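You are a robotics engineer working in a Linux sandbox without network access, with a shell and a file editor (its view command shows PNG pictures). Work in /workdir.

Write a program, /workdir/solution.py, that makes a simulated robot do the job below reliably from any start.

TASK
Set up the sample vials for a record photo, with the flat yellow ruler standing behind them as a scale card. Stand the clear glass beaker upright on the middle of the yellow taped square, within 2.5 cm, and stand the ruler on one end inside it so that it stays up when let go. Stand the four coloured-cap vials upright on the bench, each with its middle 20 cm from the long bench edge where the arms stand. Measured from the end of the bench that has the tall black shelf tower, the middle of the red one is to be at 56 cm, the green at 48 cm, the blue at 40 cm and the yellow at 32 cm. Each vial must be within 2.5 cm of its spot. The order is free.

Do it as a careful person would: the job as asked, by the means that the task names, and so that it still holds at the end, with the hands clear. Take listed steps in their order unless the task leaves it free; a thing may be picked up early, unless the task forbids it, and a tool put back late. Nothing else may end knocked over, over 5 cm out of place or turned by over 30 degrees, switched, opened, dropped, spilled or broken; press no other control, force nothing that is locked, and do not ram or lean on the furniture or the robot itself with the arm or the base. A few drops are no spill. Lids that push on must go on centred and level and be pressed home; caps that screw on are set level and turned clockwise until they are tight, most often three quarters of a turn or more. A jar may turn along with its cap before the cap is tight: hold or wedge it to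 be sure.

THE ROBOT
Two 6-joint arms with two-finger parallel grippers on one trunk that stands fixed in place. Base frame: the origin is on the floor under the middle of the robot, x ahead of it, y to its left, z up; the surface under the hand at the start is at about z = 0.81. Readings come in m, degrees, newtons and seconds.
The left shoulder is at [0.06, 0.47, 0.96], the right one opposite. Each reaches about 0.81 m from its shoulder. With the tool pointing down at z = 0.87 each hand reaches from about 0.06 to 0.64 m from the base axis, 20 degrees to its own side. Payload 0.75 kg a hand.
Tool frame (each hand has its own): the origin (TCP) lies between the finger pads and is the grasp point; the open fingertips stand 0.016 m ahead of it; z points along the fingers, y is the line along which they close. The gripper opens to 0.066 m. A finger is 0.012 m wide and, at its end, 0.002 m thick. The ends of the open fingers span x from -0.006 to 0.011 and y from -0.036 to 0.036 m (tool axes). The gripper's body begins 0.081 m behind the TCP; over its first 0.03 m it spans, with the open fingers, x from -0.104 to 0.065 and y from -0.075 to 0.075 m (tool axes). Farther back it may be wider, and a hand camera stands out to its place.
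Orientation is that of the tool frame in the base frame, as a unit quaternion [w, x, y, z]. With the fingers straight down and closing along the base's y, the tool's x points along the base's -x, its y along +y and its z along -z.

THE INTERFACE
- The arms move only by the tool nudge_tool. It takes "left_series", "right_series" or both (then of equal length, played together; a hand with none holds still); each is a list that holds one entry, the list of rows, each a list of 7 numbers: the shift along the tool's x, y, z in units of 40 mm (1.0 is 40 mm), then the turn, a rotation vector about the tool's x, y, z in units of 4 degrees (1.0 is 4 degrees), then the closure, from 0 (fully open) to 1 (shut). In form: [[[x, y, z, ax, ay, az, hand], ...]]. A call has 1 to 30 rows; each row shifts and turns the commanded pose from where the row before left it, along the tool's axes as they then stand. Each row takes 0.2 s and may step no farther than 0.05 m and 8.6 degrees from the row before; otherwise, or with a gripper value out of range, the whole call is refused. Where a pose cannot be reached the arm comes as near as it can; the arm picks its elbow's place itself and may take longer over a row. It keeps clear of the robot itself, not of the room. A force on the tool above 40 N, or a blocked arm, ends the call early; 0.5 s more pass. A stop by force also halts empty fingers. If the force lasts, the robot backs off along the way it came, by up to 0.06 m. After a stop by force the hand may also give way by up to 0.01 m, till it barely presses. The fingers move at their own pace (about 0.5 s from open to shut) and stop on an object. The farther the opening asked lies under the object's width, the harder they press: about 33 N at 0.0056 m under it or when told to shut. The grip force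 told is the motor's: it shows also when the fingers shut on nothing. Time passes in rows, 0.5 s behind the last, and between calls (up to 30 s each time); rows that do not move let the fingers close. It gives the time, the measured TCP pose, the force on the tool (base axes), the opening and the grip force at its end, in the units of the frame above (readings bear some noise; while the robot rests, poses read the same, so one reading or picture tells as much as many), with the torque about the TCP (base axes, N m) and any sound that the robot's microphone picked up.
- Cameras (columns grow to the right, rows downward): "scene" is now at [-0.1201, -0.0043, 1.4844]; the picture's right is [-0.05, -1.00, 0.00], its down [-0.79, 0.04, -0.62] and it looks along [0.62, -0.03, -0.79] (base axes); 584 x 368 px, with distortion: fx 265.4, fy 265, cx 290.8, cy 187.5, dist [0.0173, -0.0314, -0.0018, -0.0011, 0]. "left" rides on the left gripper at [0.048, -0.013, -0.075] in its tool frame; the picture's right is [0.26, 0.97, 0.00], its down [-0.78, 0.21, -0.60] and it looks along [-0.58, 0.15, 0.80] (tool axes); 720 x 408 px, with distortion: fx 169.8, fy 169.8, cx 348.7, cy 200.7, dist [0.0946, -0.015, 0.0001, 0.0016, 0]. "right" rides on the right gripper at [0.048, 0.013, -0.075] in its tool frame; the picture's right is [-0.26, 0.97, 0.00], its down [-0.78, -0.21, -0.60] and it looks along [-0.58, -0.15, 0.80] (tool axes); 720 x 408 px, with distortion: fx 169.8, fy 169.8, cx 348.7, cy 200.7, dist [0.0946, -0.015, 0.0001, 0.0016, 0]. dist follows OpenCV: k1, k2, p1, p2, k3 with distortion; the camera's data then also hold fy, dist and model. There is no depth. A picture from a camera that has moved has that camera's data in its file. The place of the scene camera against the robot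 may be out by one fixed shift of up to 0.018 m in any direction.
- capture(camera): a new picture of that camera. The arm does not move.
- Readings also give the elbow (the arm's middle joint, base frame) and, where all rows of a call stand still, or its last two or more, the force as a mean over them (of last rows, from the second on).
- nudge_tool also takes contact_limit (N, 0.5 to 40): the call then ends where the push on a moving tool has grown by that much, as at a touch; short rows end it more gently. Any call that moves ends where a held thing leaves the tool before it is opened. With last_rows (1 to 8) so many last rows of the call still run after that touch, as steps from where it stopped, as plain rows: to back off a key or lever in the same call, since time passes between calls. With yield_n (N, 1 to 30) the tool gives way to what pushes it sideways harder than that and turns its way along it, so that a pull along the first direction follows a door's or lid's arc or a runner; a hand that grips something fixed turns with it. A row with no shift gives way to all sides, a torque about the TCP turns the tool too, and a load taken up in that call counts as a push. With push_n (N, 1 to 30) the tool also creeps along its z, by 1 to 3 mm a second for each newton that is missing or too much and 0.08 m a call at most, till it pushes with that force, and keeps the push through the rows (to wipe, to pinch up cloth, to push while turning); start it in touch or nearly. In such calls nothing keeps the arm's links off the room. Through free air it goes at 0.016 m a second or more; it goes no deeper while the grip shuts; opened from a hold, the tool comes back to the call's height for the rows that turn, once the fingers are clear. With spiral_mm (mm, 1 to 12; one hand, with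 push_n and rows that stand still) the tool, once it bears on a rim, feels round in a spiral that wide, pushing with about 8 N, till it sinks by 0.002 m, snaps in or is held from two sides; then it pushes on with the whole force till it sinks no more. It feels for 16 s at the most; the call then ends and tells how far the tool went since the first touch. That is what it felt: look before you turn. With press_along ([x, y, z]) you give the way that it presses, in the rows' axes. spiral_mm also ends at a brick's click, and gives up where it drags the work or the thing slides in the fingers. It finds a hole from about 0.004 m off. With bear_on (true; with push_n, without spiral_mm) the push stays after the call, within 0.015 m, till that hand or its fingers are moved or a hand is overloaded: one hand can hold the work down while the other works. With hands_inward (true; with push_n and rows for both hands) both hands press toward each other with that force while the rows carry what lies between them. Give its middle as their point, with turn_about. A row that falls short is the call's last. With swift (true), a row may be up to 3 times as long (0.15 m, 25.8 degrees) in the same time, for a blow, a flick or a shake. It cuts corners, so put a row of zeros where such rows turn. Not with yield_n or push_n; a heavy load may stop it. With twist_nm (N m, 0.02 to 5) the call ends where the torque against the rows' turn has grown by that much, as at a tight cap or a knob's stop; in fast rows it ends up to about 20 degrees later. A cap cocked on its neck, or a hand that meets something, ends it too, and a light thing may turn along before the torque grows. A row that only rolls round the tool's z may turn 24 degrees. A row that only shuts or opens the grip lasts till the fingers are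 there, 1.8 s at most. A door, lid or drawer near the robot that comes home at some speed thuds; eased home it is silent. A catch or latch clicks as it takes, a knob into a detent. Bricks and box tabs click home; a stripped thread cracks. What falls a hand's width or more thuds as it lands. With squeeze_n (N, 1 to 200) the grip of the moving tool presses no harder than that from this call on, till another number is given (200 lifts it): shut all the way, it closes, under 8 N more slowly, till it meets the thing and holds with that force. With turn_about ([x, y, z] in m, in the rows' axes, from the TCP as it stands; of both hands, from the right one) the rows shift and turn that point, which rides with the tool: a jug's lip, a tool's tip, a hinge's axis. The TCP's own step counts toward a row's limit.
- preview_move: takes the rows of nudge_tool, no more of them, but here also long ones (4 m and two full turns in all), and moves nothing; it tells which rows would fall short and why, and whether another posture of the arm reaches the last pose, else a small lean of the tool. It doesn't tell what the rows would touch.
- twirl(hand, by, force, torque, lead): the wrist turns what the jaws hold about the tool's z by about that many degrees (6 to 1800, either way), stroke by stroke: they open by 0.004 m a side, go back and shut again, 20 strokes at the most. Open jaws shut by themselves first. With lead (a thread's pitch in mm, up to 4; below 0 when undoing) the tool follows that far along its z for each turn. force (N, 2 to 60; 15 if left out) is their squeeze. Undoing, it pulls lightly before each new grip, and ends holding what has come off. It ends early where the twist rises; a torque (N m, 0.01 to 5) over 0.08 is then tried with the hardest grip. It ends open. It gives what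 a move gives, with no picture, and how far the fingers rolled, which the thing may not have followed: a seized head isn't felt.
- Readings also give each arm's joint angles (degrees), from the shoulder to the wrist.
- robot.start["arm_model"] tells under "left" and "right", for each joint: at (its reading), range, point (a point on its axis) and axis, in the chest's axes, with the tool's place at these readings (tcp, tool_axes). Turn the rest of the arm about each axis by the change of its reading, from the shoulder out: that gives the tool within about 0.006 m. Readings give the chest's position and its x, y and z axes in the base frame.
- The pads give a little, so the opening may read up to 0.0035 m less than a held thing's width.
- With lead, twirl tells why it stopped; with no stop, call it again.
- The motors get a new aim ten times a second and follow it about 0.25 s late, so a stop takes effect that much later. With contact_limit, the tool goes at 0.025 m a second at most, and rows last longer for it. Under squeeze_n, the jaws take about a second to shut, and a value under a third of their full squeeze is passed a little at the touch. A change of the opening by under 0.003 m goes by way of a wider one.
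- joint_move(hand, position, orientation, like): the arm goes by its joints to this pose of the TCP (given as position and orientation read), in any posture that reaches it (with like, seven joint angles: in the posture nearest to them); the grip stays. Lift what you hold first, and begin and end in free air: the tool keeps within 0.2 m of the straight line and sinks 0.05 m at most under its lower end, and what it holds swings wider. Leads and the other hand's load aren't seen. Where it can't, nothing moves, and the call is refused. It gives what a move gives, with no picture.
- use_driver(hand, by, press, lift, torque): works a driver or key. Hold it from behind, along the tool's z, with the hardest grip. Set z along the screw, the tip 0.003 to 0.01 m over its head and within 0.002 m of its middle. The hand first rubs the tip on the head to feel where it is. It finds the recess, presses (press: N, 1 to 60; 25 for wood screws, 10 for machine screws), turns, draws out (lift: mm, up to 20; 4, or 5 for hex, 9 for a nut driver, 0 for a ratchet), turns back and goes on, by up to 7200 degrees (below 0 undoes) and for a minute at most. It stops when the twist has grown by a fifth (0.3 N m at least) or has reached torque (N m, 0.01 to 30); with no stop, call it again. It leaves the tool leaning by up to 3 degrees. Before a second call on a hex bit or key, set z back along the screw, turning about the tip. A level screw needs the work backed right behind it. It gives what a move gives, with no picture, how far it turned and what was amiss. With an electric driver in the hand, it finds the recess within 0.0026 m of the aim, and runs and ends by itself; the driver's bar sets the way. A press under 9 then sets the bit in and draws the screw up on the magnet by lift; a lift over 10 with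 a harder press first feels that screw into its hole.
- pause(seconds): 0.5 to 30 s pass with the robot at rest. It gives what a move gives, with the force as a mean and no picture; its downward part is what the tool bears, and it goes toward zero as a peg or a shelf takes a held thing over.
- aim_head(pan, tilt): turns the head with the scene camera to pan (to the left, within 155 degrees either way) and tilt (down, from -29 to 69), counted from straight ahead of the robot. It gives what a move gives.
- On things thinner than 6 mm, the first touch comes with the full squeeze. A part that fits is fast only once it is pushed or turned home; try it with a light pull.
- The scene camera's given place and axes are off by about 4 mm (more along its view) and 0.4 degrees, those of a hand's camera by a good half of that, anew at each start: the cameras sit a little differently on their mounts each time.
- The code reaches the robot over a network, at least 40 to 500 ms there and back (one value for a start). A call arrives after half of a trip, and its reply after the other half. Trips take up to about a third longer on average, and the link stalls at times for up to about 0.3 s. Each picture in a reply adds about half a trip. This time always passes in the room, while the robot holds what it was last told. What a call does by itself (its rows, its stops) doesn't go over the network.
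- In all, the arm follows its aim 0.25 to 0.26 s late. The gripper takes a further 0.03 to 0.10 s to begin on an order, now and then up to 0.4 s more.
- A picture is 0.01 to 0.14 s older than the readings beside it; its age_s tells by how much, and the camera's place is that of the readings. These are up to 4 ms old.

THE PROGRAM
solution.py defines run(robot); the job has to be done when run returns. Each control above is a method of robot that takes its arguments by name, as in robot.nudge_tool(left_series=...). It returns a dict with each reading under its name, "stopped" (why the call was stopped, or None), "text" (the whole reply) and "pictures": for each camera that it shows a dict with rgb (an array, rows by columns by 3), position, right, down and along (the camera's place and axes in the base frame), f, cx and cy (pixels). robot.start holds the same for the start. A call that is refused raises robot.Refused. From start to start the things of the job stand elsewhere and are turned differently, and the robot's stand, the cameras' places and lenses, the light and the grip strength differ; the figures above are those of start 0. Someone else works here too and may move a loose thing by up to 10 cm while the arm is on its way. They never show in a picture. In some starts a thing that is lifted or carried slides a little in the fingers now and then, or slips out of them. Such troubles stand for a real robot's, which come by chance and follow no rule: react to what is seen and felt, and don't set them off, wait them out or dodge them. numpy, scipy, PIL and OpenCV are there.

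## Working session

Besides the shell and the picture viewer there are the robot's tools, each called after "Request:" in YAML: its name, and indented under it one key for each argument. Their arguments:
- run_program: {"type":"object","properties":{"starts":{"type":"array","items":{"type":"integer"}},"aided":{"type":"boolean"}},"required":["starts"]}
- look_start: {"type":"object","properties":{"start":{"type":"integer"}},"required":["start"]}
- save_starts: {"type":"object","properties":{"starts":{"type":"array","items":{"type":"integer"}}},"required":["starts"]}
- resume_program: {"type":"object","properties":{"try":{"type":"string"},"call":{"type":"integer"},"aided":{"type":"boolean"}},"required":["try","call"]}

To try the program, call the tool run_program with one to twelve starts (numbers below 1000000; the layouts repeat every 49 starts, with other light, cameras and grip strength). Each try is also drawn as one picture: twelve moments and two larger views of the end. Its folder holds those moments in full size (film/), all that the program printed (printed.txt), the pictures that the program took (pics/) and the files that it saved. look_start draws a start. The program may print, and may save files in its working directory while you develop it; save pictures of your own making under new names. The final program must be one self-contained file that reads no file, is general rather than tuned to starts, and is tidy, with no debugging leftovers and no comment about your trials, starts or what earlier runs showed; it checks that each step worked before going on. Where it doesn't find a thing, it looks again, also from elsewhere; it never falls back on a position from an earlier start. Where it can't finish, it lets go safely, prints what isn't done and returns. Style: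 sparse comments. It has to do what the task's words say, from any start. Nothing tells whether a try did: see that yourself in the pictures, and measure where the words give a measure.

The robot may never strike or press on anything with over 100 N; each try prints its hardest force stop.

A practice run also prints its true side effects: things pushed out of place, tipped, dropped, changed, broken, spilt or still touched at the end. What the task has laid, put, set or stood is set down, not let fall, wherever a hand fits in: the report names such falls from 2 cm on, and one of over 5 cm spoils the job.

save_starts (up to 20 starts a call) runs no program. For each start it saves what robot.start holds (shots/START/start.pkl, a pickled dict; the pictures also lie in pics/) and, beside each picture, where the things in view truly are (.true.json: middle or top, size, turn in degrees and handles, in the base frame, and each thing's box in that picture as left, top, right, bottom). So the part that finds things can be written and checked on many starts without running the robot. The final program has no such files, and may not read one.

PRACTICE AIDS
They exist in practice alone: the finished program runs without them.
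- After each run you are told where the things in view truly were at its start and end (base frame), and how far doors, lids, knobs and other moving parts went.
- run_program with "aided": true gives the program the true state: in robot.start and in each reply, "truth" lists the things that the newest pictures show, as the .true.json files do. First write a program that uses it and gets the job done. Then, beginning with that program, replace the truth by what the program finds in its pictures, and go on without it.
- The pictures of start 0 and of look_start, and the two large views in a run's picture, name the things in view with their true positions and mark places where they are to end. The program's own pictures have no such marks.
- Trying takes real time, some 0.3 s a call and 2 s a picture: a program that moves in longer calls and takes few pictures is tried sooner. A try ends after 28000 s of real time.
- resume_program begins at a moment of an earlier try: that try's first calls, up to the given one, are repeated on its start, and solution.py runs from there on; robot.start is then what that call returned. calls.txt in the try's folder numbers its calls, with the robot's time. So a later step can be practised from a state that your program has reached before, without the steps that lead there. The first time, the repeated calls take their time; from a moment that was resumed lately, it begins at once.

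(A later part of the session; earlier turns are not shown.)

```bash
            self.mean, self.cov = np.pad(self.mean, (0, len(mean))), np.pad(self.cov, (0, len(mean)))
        index = self.index[name]
        self.mean[index] = mean
        self.cov[index], self.cov[:, index] = 0.0, 0.0
        self.cov[np.ix_(index, index)] = spread if np.ndim(spread) == 2 else np.diag(np.square(spread))

    def fade(self, name, keep, sigma):
        index = self.index[name]
        self.mean[index] *= keep
        self.cov[index] *= keep
        self.cov[:, index] *= keep
        self.cov[index, index] += (1 - keep ** 2) * np.square(sigma)

    def gain(self, index, J):
        """Kalman gain for rows J over the numbers at index, scaled to unit noise."""
        inner = np.eye(len(index)) + J.T @ J @ self.cov[np.ix_(index, index)]
        return self.cov[:, index] @ np.linalg.solve(inner, J.T)

    def absorb(self, index, J, innovation):
        gain = self.gain(index, J)
        self.mean += gain @ innovation
        self.cov -= gain @ J @ self.cov[index]
        self.cov = (self.cov + self.cov.T) / 2
E
cat > b_world.py <<'E'


def rectangle(half_x, half_y, count_x, count_y):
    """Points on a rectangle's sides, with the directions along and out of them."""
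    points, outward = [], []
    for side in (-1, 1):
        for s in (np.arange(count_x) + 0.5) / count_x * 2 - 1:
            points.append([0.92 * s * half_x, side * half_y, 0])
            outward.append([0, side, 0])
        for s in (np.arange(count_y) + 0.5) / count_y * 2 - 1:
            points.append([side * half_x, 0.8 * s * half_y, 0])
            outward.append([side, 0, 0])
    return np.array(points), np.array(outward, float)


def finger_points(opening, side, steps=4):
    depths = np.concatenate([np.linspace(a, b, steps, endpoint=False)
                             for a, b in zip(FINGER[:-1, 0], FINGER[1:, 0])] + [FINGER[-1:, 0]])
    x0, x1, y0, y1 = (np.interp(-depths, -FINGER[:, 0], FINGER[:, k]) for k in range(1, 5))
    return np.stack([np.c_[x, side * (opening / 2 + y), depths]
                     for x in (x0, (x0 + x1) / 2, x1) for y in (y0, y1)], 1)


def bench_view(picture, height, step, x_range=(0.10, 0.90), y_range=(-0.80, 0.80)):
    xs, ys = np.arange(*x_range, step), np.arange(*y_range, step)
    return xs, ys, picture.project(on_bench(np.stack(np.meshgrid(xs, ys, indexing="ij"), -1), height))


def match_yellow(picture, pattern, reach, yaws):
    """Best place and yaw of a flat yellow pattern on the bench, and how well it fits (0 to 1)."""
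    step = 0.003
    xs, ys, pixels = bench_view(picture, 0.001, step)
    yellow = np.clip(picture.sample(picture.vivid["yellow"], pixels) / 0.15 - 0.8, 0, 1)
    span = np.arange(-int(reach / step), int(reach / step) + 1) * step
    dx, dy = np.meshgrid(span, span, indexing="ij")
    best = (-np.inf, None)
    for yaw in yaws:
        inside, around = pattern(np.abs(dx * np.cos(yaw) + dy * np.sin(yaw)),
                                 np.abs(dy * np.cos(yaw) - dx * np.sin(yaw)))
        kernel = (inside / inside.sum() - around / around.sum()).astype(np.float32)
        score = cv2.filter2D(yellow, -1, kernel, borderType=cv2.BORDER_CONSTANT)
        i, j = np.unravel_index(score.argmax(), score.shape)
        best = max(best, (score[i, j], (xs[i], ys[j], yaw)), key=lambda b: b[0])
    return np.array(best[1]), best[0]


def square_pattern(a, b):
    ring = np.abs(np.maximum(a, b) - (TAPE_OUTER + TAPE_INNER) / 2)
    return ring < 0.005, (ring > 0.010) & (ring < 0.020)


def ruler_pattern(a, b):
    out = np.maximum(a - RULER_L / 2, b - RULER_W / 2)
    return out < 0, (out > 0.003) & (out < 0.018)


def vial_score(pictures, colour, cap, axis):
    """Evidence for a coloured cap with a pale body leading from it against the axis."""
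    total = 0.0
    for picture in pictures:
        pixel = picture.project(cap)
        if not picture.shows(pixel):
            continue
        scale = picture.pixel_size(cap)
        blobs = picture.blobs(colour)
        size = blobs[:, 2] / (2 * CAP_R * scale + 0.8)
        off = np.linalg.norm(blobs[:, :2] - pixel, axis=1) / (1.5 + 0.003 * scale)
        match = np.exp(-0.5 * off ** 2 - 0.5 * (np.log(size) / 0.35) ** 2).max(initial=0.0)
        body = cap - np.outer([0.016, 0.023, 0.030], axis)
        side = 0.014 * unit(np.cross(axis, cap - picture.position))
        middle, *beside = (picture.sample(picture.light, picture.project(body + k * side)).mean()
                           for k in (0, -1, 1))
        pale = np.clip(middle - np.mean(beside), -0.3, 0.7) + np.clip(middle - max(beside), -0.3, 0.3)
        total += match * (0.6 + pale) - 0.2 * (1 - match)
    return total


def beaker_score(picture, centres):
    """Evidence for the outline of an upright beaker at each of the centres."""
    foot = on_bench(centres)[:, None]
    ring = heading(np.arange(32) * np.pi / 16)
    around = np.cross(UP, ring)
    rim = picture.edginess(foot + (BEAKER_R + 0.0005) * ring + (BEAKER_H - 0.0015) * UP, around)
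    base = picture.edginess(foot + (BEAKER_R - 0.0025) * ring + 0.002 * UP, around)
    toward = (picture.position - foot) * [1, 1, 0]
    cosine = BEAKER_R / np.maximum(np.linalg.norm(toward, axis=-1, keepdims=True), 1.01 * BEAKER_R)
    heights = np.linspace(0.010, BEAKER_H - 0.010, 8)[:, None] * UP
    walls = [picture.edginess(foot + heights + (BEAKER_R - 0.0005) * (
        cosine * unit(toward) + side * np.sqrt(1 - cosine ** 2) * np.cross(UP, unit(toward))), UP).mean(1)
        for side in (-1, 1)]
    return 0.45 * rim.mean(1) + 0.15 * base.mean(1) + 0.1 * sum(walls) + 0.2 * np.minimum(*walls)


def grid_around(centre, reach, step):
    span = np.arange(-round(reach / step), round(reach / step) + 1) * step
    return np.array(list(itertools.product(span, span))) + centre[:2]


class World:
    """What is known of the bench, the things on it and the robot's own errors.

    Blocks: "scene" (turn, shift), per hand its joint offsets and a posture-dependent "sway"
    (turn, shift), "square" and "bench" (x, y, yaw), "ruler" (place, yaw, pitch, roll),
    "beaker" (x, y) and per vial the place of its cap.
    """

    SWAY = np.r_[np.radians([0.4] * 3), [0.0015] * 3]

    def __init__(self, start):
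        self.belief = Belief()
        self.belief.reset("scene", np.zeros(6), np.r_[np.radians([0.4] * 3), [0.008] * 3])
        self.arms, self.mounts, self.mount_shift, self.posture = {}, {}, {}, {}
        self.placed, self.lying = set(), {}
        for hand in HANDS:
            arm = self.arms[hand] = Arm(start["arm_model"][hand], np.array(start["chest position"]))
            picture = Picture(hand, start["pictures"][hand])
            self.mounts[hand] = (arm.tool.T @ (picture.position - start[hand + "_position"]),
                                 arm.tool.T @ picture.axes)
            self.mount_shift[hand], self.posture[hand] = np.zeros(3), arm.zero
            shift = arm.jacobian(arm.zero)[:3] / 0.010
            self.belief.reset(hand, np.zeros(6), np.linalg.inv(
                shift.T @ shift + np.eye(6) / np.radians(4.0) ** 2))
            self.belief.reset(hand + " sway", np.zeros(6), self.SWAY)

    def hand_pose(self, hand, q, state=None):
        state = state or self.belief
        p, R = self.arms[hand].pose(q + state[hand])
        sway = state[hand + " sway"]
        return p + sway[3:], turn(sway[:3]) @ R

    def joints_for(self, hand, p, R, near):
        offsets, sway = self.belief[hand], self.belief[hand + " sway"]
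        return self.arms[hand].solve(p - sway[3:], turn(-sway[:3]) @ R, near + offsets) - offsets

    def camera_pose(self, picture, state=None):
        state = state or self.belief
        if picture.camera == "scene":
            error = state["scene"]
            return picture.read_position + error[3:], picture.read_axes @ turn(error[:3])
        p, R = self.hand_pose(picture.camera, picture.joints, state)
        place, axes = self.mounts[picture.camera]
        return p + R @ (place + self.mount_shift[picture.camera]), R @ axes

    def admit(self, camera, data, joints=None, opening=OPEN):
        picture = Picture(camera, data)
        if camera != "scene":
            place, axes = self.mounts[camera]
            R = picture.read_axes @ axes.T
            picture.joints = self.arms[camera].solve(picture.read_position - R @ place, R, joints)
            picture.opening = opening
            moved = np.linalg.norm(picture.joints - self.posture[camera])
            self.belief.fade(camera + " sway", 0.98 * np.exp(-moved / 0.8), self.SWAY)
            self.posture[camera] = picture.joints
        self.repose(picture)
        if camera != "scene":
            p, R = self.hand_pose(camera, picture.joints)
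            for side in (-1, 1):
                sections = finger_points(opening, side) @ R.T + p
                picture.hide(sections[:5].reshape(-1, 3))
                picture.hide(sections[4:].reshape(-1, 3))
        return picture

    def repose(self, picture):
        picture.position, picture.axes = self.camera_pose(picture)

    def fit_mount(self, hand, pictures):
        """Finds where the hand's camera sits from the outlines of the open fingers."""
        along = np.linspace(0.05, 0.6, 10)[:, None]
        lines = [([-0.0053, 0.0003, 0.0157], [-0.0235, 0.0071, -0.058], side) for side in (-1, 1)]
        lines.append(([0.0048, 0.0015, 0.0152], [0.0155, 0.0234, -0.0373], 1 if hand == "right" else -1))
        lines.append(([0.0048, 0.0015, 0.0152], [0.0155, 0.0234, -0.0373], -1 if hand == "right" else 1))
        shift = np.zeros(3)
        for step in (0.001, 0.0003):
            shifts = shift + step * np.array(list(itertools.product(range(-4, 5), repeat=3)))
            score = -0.01 * (shifts / 0.002) ** 2 @ np.ones(3)
            for picture in pictures:
                light = cv2.GaussianBlur(picture.light, (0, 0), 1.0)
                p, R = self.hand_pose(hand, picture.joints)
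                self.repose(picture)
                for first, last, side in lines:
                    local = np.array(first) + along * np.subtract(last, first) + [0, picture.opening / 2, 0]
                    points = (local * [1, side, 1]) @ R.T + p
                    normal = picture.normals(points, unit(points[-1] - points[0]))
                    pixels = picture.project(points - ((shifts - self.mount_shift[hand]) @ R.T)[:, None])
                    step_size = picture.sample(light, pixels + normal) - picture.sample(light, pixels - normal)
                    score += np.sqrt(np.abs(step_size) + 0.01).mean(1)
            shift = shifts[score.argmax()]
        self.mount_shift[hand] = shift

    def outline(self, name, state, eye):
        """Points on the edges of a flat thing, with the directions along and out of them."""
        values = state[name]
        if name == "square":
            (outer, out), (inner, _) = (rectangle(half, half, 4, 4) for half in (TAPE_OUTER, TAPE_INNER))
            points, outward = np.vstack([outer, inner]), np.vstack([out, -out])
            R, origin = turn(UP * values[2]), on_bench(values)
        elif name == "ruler":
            points, outward = rectangle(RULER_L / 2, RULER_W / 2, 14, 4)
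            R, origin = ruler_axes(values), values[:3]
            sight = R.T @ (eye - origin) - points
            points[:, 2] = -RULER_T / 2 * np.sign(sight[:, 2]) * np.clip(
                20 * (unit(sight) * outward).sum(1), -1, 1)
        else:
            points = np.array([[x, 0, 0] for x in np.linspace(0.03, 0.36, 10)]
                              + [[0, y, 0] for y in np.linspace(0.03, 0.40, 10)])
            outward = np.repeat([[0, -1.0, 0], [-1.0, 0, 0]], 10, axis=0)
            R, origin = turn(UP * values[2]), on_bench(values)
        return points @ R.T + origin, np.cross(UP, outward) @ R.T, outward @ R.T

    def linearise(self, picture, names, mean):
        """Pixels of the named things' points, and their slopes against the blocks involved."""
        camera = picture.camera
        blocks = ([camera] if camera == "scene" else [camera, camera + " sway"]) + names
        state = {name: mean[self.belief.index[name]] for name in blocks}
        pose = self.camera_pose(picture, state)

        def points_of(name):
            if name in HUES:
                return state[name][None]
            if name == "beaker":
                return on_bench(state[name], 0.75 * BEAKER_H)[None]
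            return self.outline(name, state, pose[0])[0]

        points = {name: points_of(name) for name in names}
        stack = lambda parts: np.vstack(list(parts.values()))
        pixels = picture.project(stack(points), pose)
        slopes = []
        for block in blocks:
            for k in range(len(state[block])):
                state[block][k] += 1e-6
                if block in names:
                    moved = picture.project(stack({**points, block: points_of(block)}), pose)
                else:
                    moved = picture.project(stack(points), self.camera_pose(picture, state))
                slopes.append((moved - pixels) / 1e-6)
                state[block][k] -= 1e-6
        owner = np.repeat(names, [len(points[name]) for name in names])
        index = np.concatenate([self.belief.index[block] for block in blocks])
        picture.position, picture.axes = pose
        return pixels, np.clip(np.stack(slopes, -1), -1e5, 1e5), owner, index, state

    def rough_fit(self, picture, names):
        """A first guess of the belief's mean that lays the things on patches of their colour."""
        belief = self.belief
        pixels, J, owner, index, _ = self.linearise(picture, names, belief.mean)
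        shown = picture.shows(pixels, -25) if picture.camera == "scene" else pixels[:, 0] > -5e3
        values, vectors = np.linalg.eigh(belief.cov[np.ix_(index, index)])
        keep = values > 1e-12
        root = vectors[:, keep] * np.sqrt(values[keep])
        gaps = {}
        for name in names:
            colour = name if name in HUES else "yellow"
            mask = np.zeros(picture.hidden.shape, np.uint8)
            if name in HUES:
                for u, v, *_ in picture.blobs(name):
                    mask[int(round(v)), int(round(u))] = 1
            else:
                tint = picture.tint[colour]
                mask[(picture.vivid[colour] > 0.15) & (tint > 0.5 * cv2.dilate(tint, np.ones((5, 5))))] = 1
                mask -= cv2.erode(mask, np.ones((3, 3), np.uint8))
            gaps[name] = cv2.distanceTransform(1 - mask, cv2.DIST_L2, 3)
        random = np.random.default_rng(0)
        best = np.zeros((1, root.shape[1]))
        for spread, count in ((1.2, 4000), (0.3, 1500), (0.1, 800), (0.04, 500)):
            draws = best[random.integers(len(best), size=count)]
            draws = np.vstack([best, draws + spread * random.standard_normal(draws.shape)])
            moved = pixels + np.einsum("pak,dk->dpa", J @ root, draws, optimize=True)
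            width = 1.5 + 5 * spread
            score = np.zeros(len(draws))
            for name in names:
                part = moved[:, (owner == name) & shown]
                if part.size:
                    near = 1 / (1 + (picture.sample(gaps[name], part, 1e3) / width) ** 2)
                    near = np.where(picture.shows(part), near, 0.25)
                    score += near.sum(1) * (1.0 if name in HUES else 0.1)
            score -= 0.01 * (draws ** 2).sum(1)
            best = draws[np.argsort(-score)[:12]]
        return belief.mean + belief.cov[:, index] @ (vectors[:, keep] / np.sqrt(values[keep])) @ best[0]

    def find_edges(self, picture, name, pixels, state, gate):
        """Normals of a thing's edge points, how far out the picture has them, and where it does."""
        normal = picture.normals(*self.outline(name, state, picture.position))
        steps = np.arange(-gate - 2.5, gate + 3)
        line = pixels[:, None] + steps[:, None] * normal[:, None]
        if name == "bench":
            fall = np.diff(picture.sample(picture.light, line), axis=1)
            least = 0.08
        else:
            fall = -np.diff(picture.sample(picture.tint["yellow"], line), axis=1)
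            least = 6.0
        middles = steps[:-1] + 0.5
        peak = (fall[:, 2:-2] / (1 + 0.5 * (middles[2:-2] / gate) ** 2)).argmax(1) + 2
        rows = np.arange(len(peak))[:, None]
        window = peak[:, None] + np.arange(-2, 3)
        top = fall[rows[:, 0], peak]
        weight = np.maximum(fall[rows, window] - 0.4 * top[:, None], 0) + 1e-9
        offset = (weight * middles[window]).sum(1) / weight.sum(1)
        found = (top > least) & picture.shows(pixels + offset[:, None] * normal)
        if name != "bench":
            inside = pixels + (offset[:, None] - 1) * normal
            found &= picture.sample(picture.vivid["yellow"], inside) > 0.12
        return normal, offset, found

    def track(self, picture, names=None):
        """Fits the belief to a picture. Gives, for each thing in view, the share that was seen."""
        belief = self.belief
        names = [name for name in ("square", "ruler", "bench", *HUES)
                 if name in self.placed and (names is None or name in names)]
        mean = self.rough_fit(picture, [name for name in names if name != "bench"])
        for gate in (6, 4, 3, 3):
            pixels, J, owner, index, state = self.linearise(picture, names, mean)
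            shown = picture.shows(pixels)
            rows, misses, seen = [np.zeros((0, len(index)))], [np.zeros(0)], {}
            for name in names:
                mine = owner == name
                if not shown[mine].any():
                    continue
                if name in HUES:
                    scale = picture.pixel_size(state[name])
                    blobs = picture.blobs(name)
                    blobs = blobs[np.abs(np.log(blobs[:, 2] / (2 * CAP_R * scale + 0.8))) < 0.55]
                    gaps = np.linalg.norm(blobs[:, :2] - pixels[mine], axis=1)
                    seen[name] = float(gaps.min(initial=np.inf) < gate + 0.003 * scale)
                    if not seen[name]:
                        continue
                    slope, miss = J[mine][0], blobs[gaps.argmin(), :2] - pixels[mine][0]
                    sigma, outlier = 0.4 + 0.0005 * scale, np.linalg.norm(miss)
                else:
                    normal, offset, found = self.find_edges(picture, name, pixels[mine], state, gate)
                    found &= shown[mine]
                    seen[name] = (found & (np.abs(offset) < 1.5)).sum() / max(shown[mine].sum(), 6)
                    if gate == 3 and seen[name] < 0.2:
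                        continue
                    slope, miss = np.einsum("pa,pak->pk", normal, J[mine])[found], offset[found]
                    sigma, outlier = 0.8, miss
                weight = np.ones(len(miss)) / sigma / np.sqrt(1 + (outlier / (0.5 * gate * sigma)) ** 2)
                rows.append(slope * weight[:, None])
                misses.append(miss * weight)
            rows = np.vstack(rows)
            innovation = np.concatenate(misses) + rows @ (mean - belief.mean)[index]
            mean = belief.mean + belief.gain(index, rows) @ innovation
        belief.absorb(index, rows, innovation)
        self.repose(picture)
        return seen

    def track_beaker(self, picture, reach=0.015):
        centre = self.belief["beaker"]
        for span, step in ((reach, 0.0015), (0.0015, 0.0005)):
            grid = grid_around(centre, span, step)
            score = beaker_score(picture, grid)
            centre = grid[score.argmax()]
        if score.max() < 0.2:
            return False
        target = on_bench(centre, 0.75 * BEAKER_H)
        pixel, sigma = picture.project(target), 0.7 + 0.0012 * picture.pixel_size(target)
        pixels, J, _, index, _ = self.linearise(picture, ["beaker"], self.belief.mean)
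        if min(pixel[0], pixels[0, 0]) > -5e3:
            self.belief.absorb(index, J[0] / sigma, (pixel - pixels[0]) / sigma)
        self.repose(picture)
        return True

    def put(self, name, mean, spread):
        self.belief.reset(name, mean, spread)
        self.placed.add(name)

    def find_square(self, picture):
        place, fit = match_yellow(picture, square_pattern, 0.10, np.radians(np.arange(-42, 45, 6)))
        if fit > 0.3:
            self.put("square", place, [0.02, 0.02, 0.06])

    def find_ruler(self, picture):
        place, fit = match_yellow(picture, ruler_pattern, 0.18, np.radians(np.arange(0, 180, 3)))
        if fit > 0.6:
            self.put("ruler", [*place[:2], BENCH_Z + RULER_T / 2, place[2], 0, 0],
                     [0.008, 0.008, 0.0002, 0.03, 0.001, 0.001])

    def find_bench(self, pictures):
        """Finds the corner of the near edge and the tower's end, which is on the robot's right."""
        square = self.belief["square"]
        yaws = square[2] + np.radians(np.arange(-4, 4.1, 1))
        distances = np.arange(0.09, 0.9, 0.002)
        found = []
        for way, spans in ((-np.pi / 2, np.linspace(-0.25, 0.05, 16)), (np.pi, np.linspace(0.0, 0.35, 16))):
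            best = (0.0, None, None)
            for picture, yaw in itertools.product(pictures, yaws):
                if way == np.pi and picture.position[0] < square[0] - 0.5:
                    continue
                out = heading(yaw + way)
                points = on_bench(square) + distances[:, None, None] * out + spans[:, None] * np.cross(UP, out)
                inner, outer = (picture.project(points + k * out) for k in (-0.004, 0.004))
                rise = picture.sample(picture.light, outer) - picture.sample(picture.light, inner)
                rise = np.clip(rise, 0, 1) * (picture.shows(inner) & picture.shows(outer))
                score = np.convolve(np.sort(rise, axis=1)[:, 3:-3].mean(1), np.ones(3) / 3, "same")
                strong = np.nonzero(score > 0.25)[0]
                if len(strong):
                    k = strong[0] + score[strong[0]:strong[0] + 6].argmax()
                    best = max(best, (score[k], distances[k], yaw), key=lambda b: b[0])
            if best[1] is None:
                return
            found.append(best)
        (_, to_end, end_yaw), (_, to_edge, edge_yaw) = found
        normals = np.array([heading(end_yaw - np.pi / 2), heading(edge_yaw + np.pi)])[:, :2]
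        corner = square[:2] + np.linalg.solve(normals, [to_end, to_edge])
        self.put("bench", [*corner, (end_yaw + edge_yaw) / 2], [0.008, 0.008, 0.02])

    def within_reach(self, point):
        return 0.15 < point[0] < 0.85 and min(
            np.linalg.norm((point - arm.shoulder)[:2]) for arm in self.arms.values()) < 0.80

    def best_vial(self, pictures, colour, may_lie=True):
        """The likeliest vial of a colour: its score, its cap's place and, if it lies, its yaw."""
        best = (-np.inf, None, None)
        for picture in pictures:
            for blob in picture.blobs(colour):
                cap = picture.at_height(blob[:2], CAP_AT)
                if not (self.within_reach(cap) and picture.shows(blob[:2])):
                    continue
                options = [(vial_score(pictures, colour, cap, UP), cap, None)]
                cap = picture.at_height(blob[:2], VIAL_R)
                if may_lie and 0.5 < blob[2] / (2 * CAP_R * picture.pixel_size(cap) + 0.8) < 1.8:
                    options += [(vial_score(pictures, colour, cap, heading(yaw)) - 0.2, cap, yaw)
                                for yaw in np.radians(np.arange(0, 360, 15))]
                best = max([best] + options, key=lambda b: b[0])
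        return best

    def find_vial(self, pictures, colour, may_lie=True):
        score, cap, yaw = self.best_vial(pictures, colour, may_lie)
        if score < 0.55:
            self.placed.discard(colour)
            return
        if colour not in self.placed or np.linalg.norm(cap - self.belief[colour]) > 0.007:
            self.put(colour, cap, [0.008, 0.008, 0.001])
        self.lying[colour] = yaw

    def find_beaker(self, pictures):
        xs, ys = np.arange(0.24, 0.85, 0.005), np.arange(-0.65, 0.65, 0.005)
        grid = np.stack(np.meshgrid(xs, ys, indexing="ij"), -1)
        coarse = sum(beaker_score(picture, grid.reshape(-1, 2)) for picture in pictures)
        coarse = coarse.reshape(grid.shape[:2]).astype(np.float32)
        peaks = np.argwhere(coarse == cv2.dilate(coarse, np.ones((9, 9), np.uint8)))
        peaks = sorted((tuple(k) for k in peaks if self.within_reach(on_bench(grid[tuple(k)]))),
                       key=lambda k: -coarse[k])
        found = []
        for peak in peaks[:8]:
            near = grid_around(grid[peak], 0.006, 0.0015)
            score = sum(beaker_score(picture, near) for picture in pictures)
            found.append((score.max(), near[score.argmax()]))
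        return sorted(found, key=lambda f: -f[0])
E
cd ../dev; cat > t1.py <<'E'
import sys,time,pickle,glob
exec(open('../src/a_base.py').read()+open('../src/b_world.py').read())
np.set_printoptions(precision=1,suppress=True,linewidth=200)
def pics(L,w):
    for n,k,o in L:
        if 'left_position' in o: last=o
        if n=='capture':
            c=k['camera']
            yield c,o['pictures'][c],(np.radians(last[c+'_joint angles'])[Arm.JOINTS] if c!='scene' else None),(last[c+'_gripper_width'] if c!='scene' else 0)
def errs(w,T):
    out=[]
    for n in ['square','ruler','beaker',*HUES]:
        if n in w.placed:
            e=min((w.belief[n][:2]-np.array(t.get('centre',t.get('top')))[:2] for t in T if (n if n not in HUES else 'sample vial') in t['name']),key=np.linalg.norm)*1000
            out.append(f'{n[:2]}({e[0]:.0f},{e[1]:.0f})'+('L' if w.lying.get(n) is not None else ''))
        else: out.append(n[:2]+'(--)')
    if 'bench' in w.placed:
        sq=[t for t in T if 'square' in t['name']][0]['top']; e=(w.belief['bench'][:2]-sq[:2]+[.312,.44])*1000; out.append(f'bench({e[0]:.0f},{e[1]:.0f},{np.degrees(w.belief["bench"][2]):.1f})')
    return ' '.join(out)
def boot(L):
    st=L[0][2]; w=World(st); P=list(pics(L,w))
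    first={h:w.admit(h,st['pictures'][h],w.arms[h].zero) for h in HANDS}
    le,ri,sc=[w.admit(*p) for p in P[:3]]
    for p in (le,ri): w.fit_mount(p.camera,[first[p.camera],p])
    w.find_square(sc); w.find_ruler(sc)
    for c in HUES: w.find_vial([sc],c,False)
    S=[w.track(p) for p in (sc,ri,le)]
    r2=w.admit(*P[3]); S.append(w.track(r2))
    for p in (sc,ri,le): w.repose(p)
    return w,P,(sc,ri,le,r2),S
if __name__=='__main__':
  for s in sys.argv[1:]:
    L=pickle.load(open(f'../runs/006_start{s}/log.pkl','rb')); T=L[0][2]['truth']; t0=time.time()
    w,P,V,S=boot(L); t1=time.time()
    w.find_bench(V)
    for c in HUES: w.find_vial(V[:3],c)
    t2=time.time(); B=w.find_beaker(V[:3]); w.put('beaker',B[0][1],[.005,.005]); t3=time.time()
    print(s,errs(w,T),'B',[round(float(b[0]),2) for b in B[:3]],'mount',w.mount_shift['left']*1000,w.mount_shift['right']*1000,f'{t1-t0:.1f} {t2-t1:.1f} {t3-t2:.1f}')
    print('    ',[' '.join(f'{v:.1f}' for v in x.values()) for x in S],np.degrees(w.belief['left']),np.degrees(w.belief['right']))
E
python3 t1.py 0 1 3 5 7 9 10 11 16 17
```

```text
0 sq(14,9) ru(--) be(8,9) re(6,5) ye(6,4) gr(9,5) bl(5,3) bench(17,9,0.2) B [1.16, 0.56, 0.42] mount [-3.   2.  -3.7] [-1.4  1.7 -4.2] 1.3 1.0 1.7
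     ['0.7 1.0 1.0 1.0 1.0', '0.5 1.0 1.0', '0.5 1.0 1.0', '0.9 1.0 1.0'] [ 0.7 -0.3  0.3 -2.2 -1.2 -0.3] [-1.  -2.1  1.9  1.4 -0.5 -2.2]
1 sq(12,5) ru(6,3) be(9,2) re(6,5) ye(7,1) gr(6,4) bl(6,1) bench(-19,15,-2.8) B [1.04, 0.45, 0.38] mount [ 0.7  3.3 -1.7] [-3.7 -0.7 -4.2] 1.3 0.7 1.8
     ['0.7 0.6 1.0 1.0 1.0 1.0', '0.6 0.7 1.0 1.0', '0.6 1.0 1.0 1.0', '0.3 1.0 1.0 1.0'] [-0.   1.1 -1.6 -1.3  2.3 -1.3] [ 0.7  0.9 -0.5 -1.6 -0.8  0.7]
3 sq(8,7) ru(4,1) be(10,1) re(1,5) ye(3,2) gr(2,5) bl(1,3) bench(19,8,2.2) B [1.02, 0.35, 0.33] mount [-3.7  1.  -5.2] [-4.3  3.  -1.3] 1.5 0.5 2.0
     ['0.8 0.9 1.0 1.0 1.0 1.0', '0.2 0.1 1.0 1.0', '0.4 0.6 1.0 1.0', '0.3 0.4 1.0 1.0'] [-2.5  1.5 -0.4  3.5 -0.  -1.2] [ 0.1 -0.3 -0.5 -0.   2.5  0.8]
5 sq(6,1) ru(6,1) be(11,2) re(6,0) ye(5,1) gr(5,1) bl(6,2) bench(15,7,0.4) B [0.7, 0.46, 0.45] mount [ 0.3 -2.3 -5.2] [-2.7 -0.3 -1.2] 1.3 0.5 1.8
     ['1.0 1.0 1.0 1.0 1.0 1.0', '0.3 1.0 1.0 1.0', '0.7 1.0 1.0 1.0 1.0', '1.0 1.0'] [-3.1  0.1  0.2  6.4 -0.8 -2.7] [-0.9 -0.2  0.3  3.2 -0.8  0.2]
7 sq(2,-3) ru(3,0) be(9,-2) re(2,0) ye(4,-1) gr(1,0) bl(3,-1) bench(10,3,0.5) B [1.2, 0.51, 0.46] mount [-3.7  1.3  3. ] [-1.7 -1.  -3.9] 1.4 0.6 1.8
     ['0.8 1.0 1.0 1.0 1.0 1.0', '0.7 0.9 1.0 1.0', '0.4 0.8 1.0 1.0', '0.7 1.0 1.0'] [ 1.   0.1 -0.1 -2.8  1.6 -1.6] [ 0.7  0.1  0.5 -2.8 -0.4  3. ]
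9 sq(15,8) ru(--) be(16,3) re(8,4) ye(9,-1) gr(8,4) bl(6,-1) bench(16,4,0.4) B [0.72, 0.54, 0.5] mount [-3.7  2.7  1.7] [-1.3  1.3 -1. ] 1.3 0.7 2.0
     ['0.8 1.0 1.0 1.0 1.0', '0.2 1.0 1.0', '0.4 1.0 1.0', '1.0 1.0'] [ 0.4 -0.2  0.3 -2.1 -1.2  1.2] [ 1.7  0.   0.1 -6.  -0.1 -0.7]
10 sq(3,0) ru(5,2) be(6,5) re(5,1) ye(3,3) gr(2,2) bl(5,4) bench(16,9,0.7) B [0.71, 0.42, 0.37] mount [-2.7  1.3 -0.3] [-3.3  0.  -0.7] 1.4 0.5 1.8
     ['1.0 1.0 1.0 1.0 1.0 1.0', '0.8 1.0 1.0 1.0 1.0', '0.5 1.0 1.0', '0.8 1.0 0.0 1.0 1.0'] [ 1.1  1.2 -0.  -2.3  1.1  0.7] [-2.2  0.1  0.5  5.8 -1.  -0. ]
11 sq(-3,1) ru(-3,0) be(0,-1) re(-2,2) ye(-3,-1) gr(-1,2) bl(-2,-0) bench(5,6,0.3) B [1.02, 0.55, 0.49] mount [-3.7  1.3  0.8] [-4.3  0.3 -4.6] 1.3 0.5 1.7
     ['0.9 1.0 1.0 1.0 1.0 1.0', '0.8 1.0 1.0 1.0', '0.7', '1.0 1.0 1.0'] [-1.1  0.7  0.6  3.1  1.   2. ] [ 1.2  0.1  1.  -1.9 -0.4 -1. ]
16 sq(9,-5) ru(5,-3) be(10,-9) re(8,-4) ye(6,-5) gr(8,-4) bl(4,-3) bench(-0,6,-0.9) B [0.45, 0.4, 0.39] mount [-1.7  0.7 -2.2] [-1.7 -0.3 -5.2] 1.4 0.5 2.3
     ['0.9 1.0 1.0 1.0 1.0 1.0', '0.4 0.7 1.0 1.0', '0.6 0.4 1.0 1.0', '0.9 1.0'] [ 1.6 -0.9  0.8 -2.7 -1.3 -1.5] [-1.1  0.7  0.5  1.2 -0.5 -0.6]
17 sq(4,-2) ru(4,-3) be(5,-1) re(3,-4) ye(3,-1) gr(2,-4) bl(3,-1) bench(12,4,0.5) B [1.08, 0.45, 0.4] mount [ 1.6  0.  -4.9] [-2.3 -1.   1.9] 1.4 0.5 2.0
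     ['0.8 1.0 1.0 1.0 1.0 1.0', '0.4 1.0 0.0 1.0', '0.6 1.0 1.0 1.0 1.0', '1.0 1.0 1.0'] [ 1.  -0.4  2.   1.7 -2.3  1.8] [ 0.6 -0.6  0.8 -0.7 -0.1  1.5]<string>:566: RuntimeWarning: overflow encountered in square
```

```bash
cd /workdir; ls; wc -l src/* dev/*; cat src/a_base.py
```

```text
dev
pics
runs
shots
solution.py
src
start0
view
  293 src/a_base.py
  448 src/b_world.py
   21 dev/a1.py
   21 dev/a2.py
   64 dev/base.py
   16 dev/e1.py
   34 dev/e2.py
   28 dev/e3.py
   26 dev/e4.py
   12 dev/fit1.py
   22 dev/kin.py
   44 dev/lib.py
   80 dev/pnp.py
   39 dev/t1.py
   11 dev/tab.py
 1159 total
"""Sets up four sample vials and a ruler standing in a beaker for a record photo.

One filter estimates the things on the bench together with the errors of the cameras and
the arms. Every grasp is aimed from fresh pictures, and every result is looked at again.
"""
import itertools

import cv2
import numpy as np
from scipy.spatial.transform import Rotation

BENCH_Z = 0.81
ROW_FROM_EDGE = 0.20
ROW_FROM_END = {"red": 0.56, "green": 0.48, "blue": 0.40, "yellow": 0.32}

VIAL_H, VIAL_R, CAP_R, CAP_AT = 0.046, 0.0075, 0.0068, 0.0445
BEAKER_H, BEAKER_R = 0.095, 0.034
RULER_L, RULER_W, RULER_T = 0.312, 0.034, 0.003
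TAPE_OUTER, TAPE_INNER = 0.053, 0.045
HUES = {"red": (0, 20), "yellow": (47, 19), "green": (138, 35), "blue": (213, 25)}

HANDS = ("left", "right")
OPEN, TIP = 0.066, 0.016
# Finger sections in the tool frame: z, x from, x to, then y from, y to beyond the pad.
FINGER = np.array([[0.016, -0.0055, 0.005, 0.0, 0.002],
                   [-0.040, -0.017, 0.016, 0.005, 0.023],
                   [-0.055, -0.022, 0.023, 0.006, 0.027],
                   [-0.081, -0.022, 0.018, 0.007, 0.028]])
UP = np.array([0.0, 0.0, 1.0])


class Trouble(Exception):
    """A step did not go as planned."""


def unit(v):
    return v / np.maximum(np.linalg.norm(v, axis=-1, keepdims=True), 1e-12)


def turn(vector):
    return cv2.Rodrigues(np.array(vector, float))[0]


def turn_of(matrix):
    return Rotation.from_matrix(matrix).as_rotvec()


def heading(yaw):
    return np.stack([np.cos(yaw), np.sin(yaw), np.zeros_like(yaw, float)], -1)


def on_bench(xy, height=0.0):
    xy = np.asarray(xy, float)[..., :2]
    return np.concatenate([xy, np.full(xy.shape[:-1] + (1,), BENCH_Z + height)], -1)


def wrap(angle, period=2 * np.pi):
    return (angle + period / 2) % period - period / 2


def tool_axes(yaw, tilt):
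    """The tool leaning from straight down by tilt, toward yaw; its fingers close level."""
    return turn(UP * yaw) @ turn([0, np.pi - tilt, 0])


def ruler_axes(state):
    return turn(UP * state[3]) @ turn([0, state[4], 0]) @ turn([state[5], 0, 0])


def rounded_square(half):
    return np.linspace(-half, half, 2)


class Arm:
    """Kinematics of one arm, in radians and the base frame."""

    JOINTS = [0, 1, 3, 4, 5, 6]

    def __init__(self, model, chest):
        pick = lambda key: np.array(model[key], float)[self.JOINTS]
        self.zero, self.range = np.radians(pick("at")), np.radians(pick("range"))
        self.axes, self.points = unit(pick("axis")), pick("point") + chest
        self.tcp = np.array(model["tcp"]) + chest
        self.tool = Rotation.from_matrix(np.array(model["tool_axes"]).T).as_matrix()
        self.shoulder = self.points[1]
        self.wrist_back = np.linalg.norm(self.tcp - self.points[4])

    def chain(self, q):
        R, t, axes, points = np.eye(3), np.zeros(3), [], []
        for axis, point, angle in zip(self.axes, self.points, q - self.zero):
            axes.append(R @ axis)
            points.append(R @ point + t)
            R = R @ turn(axis * angle)
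            t = points[-1] - R @ point
        return R @ self.tcp + t, R @ self.tool, np.array(axes), np.array(points)

    def pose(self, q):
        return self.chain(q)[:2]

    def jacobian(self, q):
        p, _, axes, points = self.chain(q)
        return np.vstack([np.cross(axes, p - points).T, axes.T])

    def solve(self, p, R, q):
        q = np.array(q, float)
        for _ in range(40):
            here, now, axes, points = self.chain(q)
            error = np.r_[p - here, 0.2 * turn_of(R @ now.T)]
            if np.linalg.norm(error) < 2e-5:
                break
            J = np.vstack([np.cross(axes, here - points).T, 0.2 * axes.T])
            step = np.linalg.solve(J.T @ J + 2e-5 * np.eye(6), J.T @ error)
            q += step / max(1.0, np.abs(step).max() / 0.3)
        return q

    def azimuth(self, p):
        return np.arctan2(p[1] - self.shoulder[1], p[0] - self.shoulder[0])

    def stretch(self, p, R):
        return np.linalg.norm(p - self.wrist_back * R[:, 2] - self.shoulder)


class Picture:
    """A white-balanced picture with its lens; position and axes are the best known pose."""

    def __init__(self, camera, data):
        self.camera = camera
        self.position = self.read_position = np.array(data["position"], float)
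        axes = np.array([data["right"], data["down"], data["along"]], float).T
        self.axes = self.read_axes = Rotation.from_matrix(axes).as_matrix()
        self.f = np.array([data["f"], data.get("fy", data["f"])], float)
        self.centre = np.array([data["cx"], data["cy"]], float)
        self.dist = np.array(data.get("dist", np.zeros(5)), float)
        rgb = np.asarray(data["rgb"], np.float32)
        self.size = np.array(rgb.shape[1::-1])
        self.hidden = np.zeros(rgb.shape[:2], np.float32)
        self.widest = np.linalg.norm(self.rays([[0, 0], self.size], np.eye(3))[:, :2], axis=1).max()

        grey = rgb.mean(2)
        low, high = np.percentile(grey, [15, 60])
        cast = np.median(rgb[(grey >= low) & (grey <= high)], axis=0) + 1.0
        rgb = rgb * (cast.mean() / cast)
        self.light = np.log(rgb.mean(2) + 12.0)
        rgb = cv2.GaussianBlur(rgb, (0, 0), 0.6)
        hue = cv2.cvtColor(rgb, cv2.COLOR_RGB2HSV)[..., 0]
        chroma, value = rgb.max(2) - rgb.min(2), rgb.max(2)
        self.tint, self.vivid = {}, {}
        for name, (middle, half) in HUES.items():
            fits = np.clip(3.0 - 3.0 * np.abs(wrap(hue - middle, 360.0)) / half + 0.75, 0, 1)
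            self.tint[name] = (chroma * fits).astype(np.float32)
            self.vivid[name] = self.tint[name] / (value + 50.0)
        self.cache = {}

    def project(self, points, pose=None):
        position, axes = pose or (self.position, self.axes)
        local = (points - position) @ axes
        depth = np.maximum(local[..., 2], 1e-6)
        x, y = local[..., 0] / depth, local[..., 1] / depth
        r2 = x * x + y * y
        beyond = r2 > 1.2 * self.widest ** 2
        r2 = np.where(beyond, 0.0, r2)
        k1, k2, p1, p2, k3 = self.dist
        gain = 1 + r2 * (k1 + r2 * (k2 + r2 * k3))
        bent = np.stack([x * gain + 2 * p1 * x * y + p2 * (r2 + 2 * x * x),
                         y * gain + 2 * p2 * x * y + p1 * (r2 + 2 * y * y)], -1)
        return np.where(beyond[..., None], -1e4, bent * self.f + self.centre)

    def rays(self, pixels, axes=None):
        flat = ((np.array(pixels, float) - self.centre) / self.f).reshape(-1, 1, 2)
        flat = cv2.undistortPointsIter(flat, np.eye(3), self.dist, None, None, (3, 50, 1e-8))
        return np.c_[flat[:, 0], np.ones(len(flat))] @ (self.axes if axes is None else axes).T

    def at_height(self, pixel, height):
        ray = self.rays([pixel])[0]
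        return self.position + ray * (BENCH_Z + height - self.position[2]) / min(ray[2], -1e-3)

    def sample(self, image, pixels, outside=0.0):
        flat = np.asarray(pixels, np.float32).reshape(-1, 2)
        grid = np.resize(flat, (len(flat) // 1024 + 1, 1024, 2))
        values = cv2.remap(image, grid, None, cv2.INTER_LINEAR, borderValue=(outside,) * 4)
        return values.reshape((-1,) + image.shape[2:])[:len(flat)].reshape(
            np.shape(pixels)[:-1] + image.shape[2:])

    def shows(self, pixels, margin=3):
        inside = ((pixels > margin) & (pixels < self.size - 1 - margin)).all(-1)
        return inside & (self.sample(self.hidden, pixels) < 0.5)

    def hide(self, points):
        pixels = self.project(points)
        pixels = pixels[pixels[:, 0] > -5e3]
        if len(pixels) > 2:
            hull = cv2.convexHull(pixels.round().astype(np.int32))
            cv2.fillConvexPoly(self.hidden, hull, 1.0)
            cv2.polylines(self.hidden, [hull], True, 1.0, 7)

    def normals(self, points, along, outward=None):
        """Unit normals in the picture of lines through the points."""
        pixels = self.project(points)
        tangent = unit(self.project(points + 1e-4 * along) - pixels)
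        normal = np.stack([-tangent[..., 1], tangent[..., 0]], -1)
        if outward is not None:
            out = self.project(points + 1e-4 * outward) - pixels
            normal *= np.sign((normal * out).sum(-1, keepdims=True))
        return normal

    def pixel_size(self, points):
        """Pixels per metre at the points, across the line of sight."""
        sight = unit(points - self.position)
        first = unit(np.cross(sight, self.axes[:, 1]))
        steps = [self.project(points + 1e-3 * way) - self.project(points)
                 for way in (first, np.cross(sight, first))]
        return np.sqrt(np.abs(np.linalg.det(np.stack(steps, -1)))) / 1e-3

    def blobs(self, colour):
        """Rows of column, row, diameter and vividness of the round patches of a cap colour."""
        if colour not in self.cache:
            tint, vivid = self.tint[colour], self.vivid[colour]
            crest = cv2.dilate(tint, np.ones((7, 7), np.uint8))
            mask = (vivid > 0.085) & (tint > 0.45 * crest)
            count, labels, stats, _ = cv2.connectedComponentsWithStats(mask.astype(np.uint8))
            found = []
            for label in range(1, count):
                left, top, width, height, area = stats[label]
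                if area < 3 or max(width, height) > 70:
                    continue
                box = np.s_[top:top + height, left:left + width]
                rows, columns = np.nonzero(labels[box] == label)
                weight = tint[box][rows, columns]
                vividness = np.percentile(vivid[box][rows, columns], 80)
                middle = np.array([columns @ weight, rows @ weight]) / weight.sum()
                if area > 30:
                    shape = cv2.moments(cv2.convexHull(np.c_[columns, rows].astype(np.int32)))
                    if shape["m00"] > 15:
                        middle = np.array([shape["m10"], shape["m01"]]) / shape["m00"]
                        area = shape["m00"] + width + height
                if vividness > 0.12 and max(width, height) < 2.2 * np.sqrt(area) + 1:
                    found.append([*(middle + [left, top]), np.sqrt(area * 4 / np.pi), vividness])
            self.cache[colour] = np.array(found).reshape(-1, 4)
        return self.cache[colour]

    def grain(self):
        """Direction of the fine edges at each pixel as a doubled angle, saturating in strength."""
        if "grain" not in self.cache:
            light = cv2.GaussianBlur(self.light, (0, 0), 0.6)
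            gx, gy = (cv2.Scharr(light, cv2.CV_32F, k, 1 - k) for k in (1, 0))
            tensor = cv2.GaussianBlur(np.dstack([gx * gx - gy * gy, 2 * gx * gy, gx * gx + gy * gy]),
                                      (0, 0), 0.9)
            floor = 6.0 * np.median(tensor[..., 2][self.hidden < 0.5][::7])
            self.cache["grain"] = tensor[..., :2] / (tensor[..., 2:] + floor) * (1 - self.hidden[..., None])
        return self.cache["grain"]

    def edginess(self, points, along):
        normal = self.normals(points, along)
        grain = self.sample(self.grain(), self.project(points))
        return (grain[..., 0] * (normal[..., 0] ** 2 - normal[..., 1] ** 2)
                + grain[..., 1] * 2 * normal[..., 0] * normal[..., 1])


class Belief:
    """A Gaussian over named blocks of numbers."""

    def __init__(self):
        self.mean, self.cov, self.index = np.zeros(0), np.zeros((0, 0)), {}

    def __getitem__(self, name):
        return self.mean[self.index[name]]

    def reset(self, name, mean, spread):
        if name not in self.index:
            self.index[name] = len(self.mean) + np.arange(len(mean))
            self.mean, self.cov = np.pad(self.mean, (0, len(mean))), np.pad(self.cov, (0, len(mean)))
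        index = self.index[name]
        self.mean[index] = mean
        self.cov[index], self.cov[:, index] = 0.0, 0.0
        self.cov[np.ix_(index, index)] = spread if np.ndim(spread) == 2 else np.diag(np.square(spread))

    def fade(self, name, keep, sigma):
        index = self.index[name]
        self.mean[index] *= keep
        self.cov[index] *= keep
        self.cov[:, index] *= keep
        self.cov[index, index] += (1 - keep ** 2) * np.square(sigma)

    def gain(self, index, J):
        """Kalman gain for rows J over the numbers at index, scaled to unit noise."""
        inner = np.eye(len(index)) + J.T @ J @ self.cov[np.ix_(index, index)]
        return self.cov[:, index] @ np.linalg.solve(inner, J.T)

    def absorb(self, index, J, innovation):
        gain = self.gain(index, J)
        self.mean += gain @ innovation
        self.cov -= gain @ J @ self.cov[index]
        self.cov = (self.cov + self.cov.T) / 2
```

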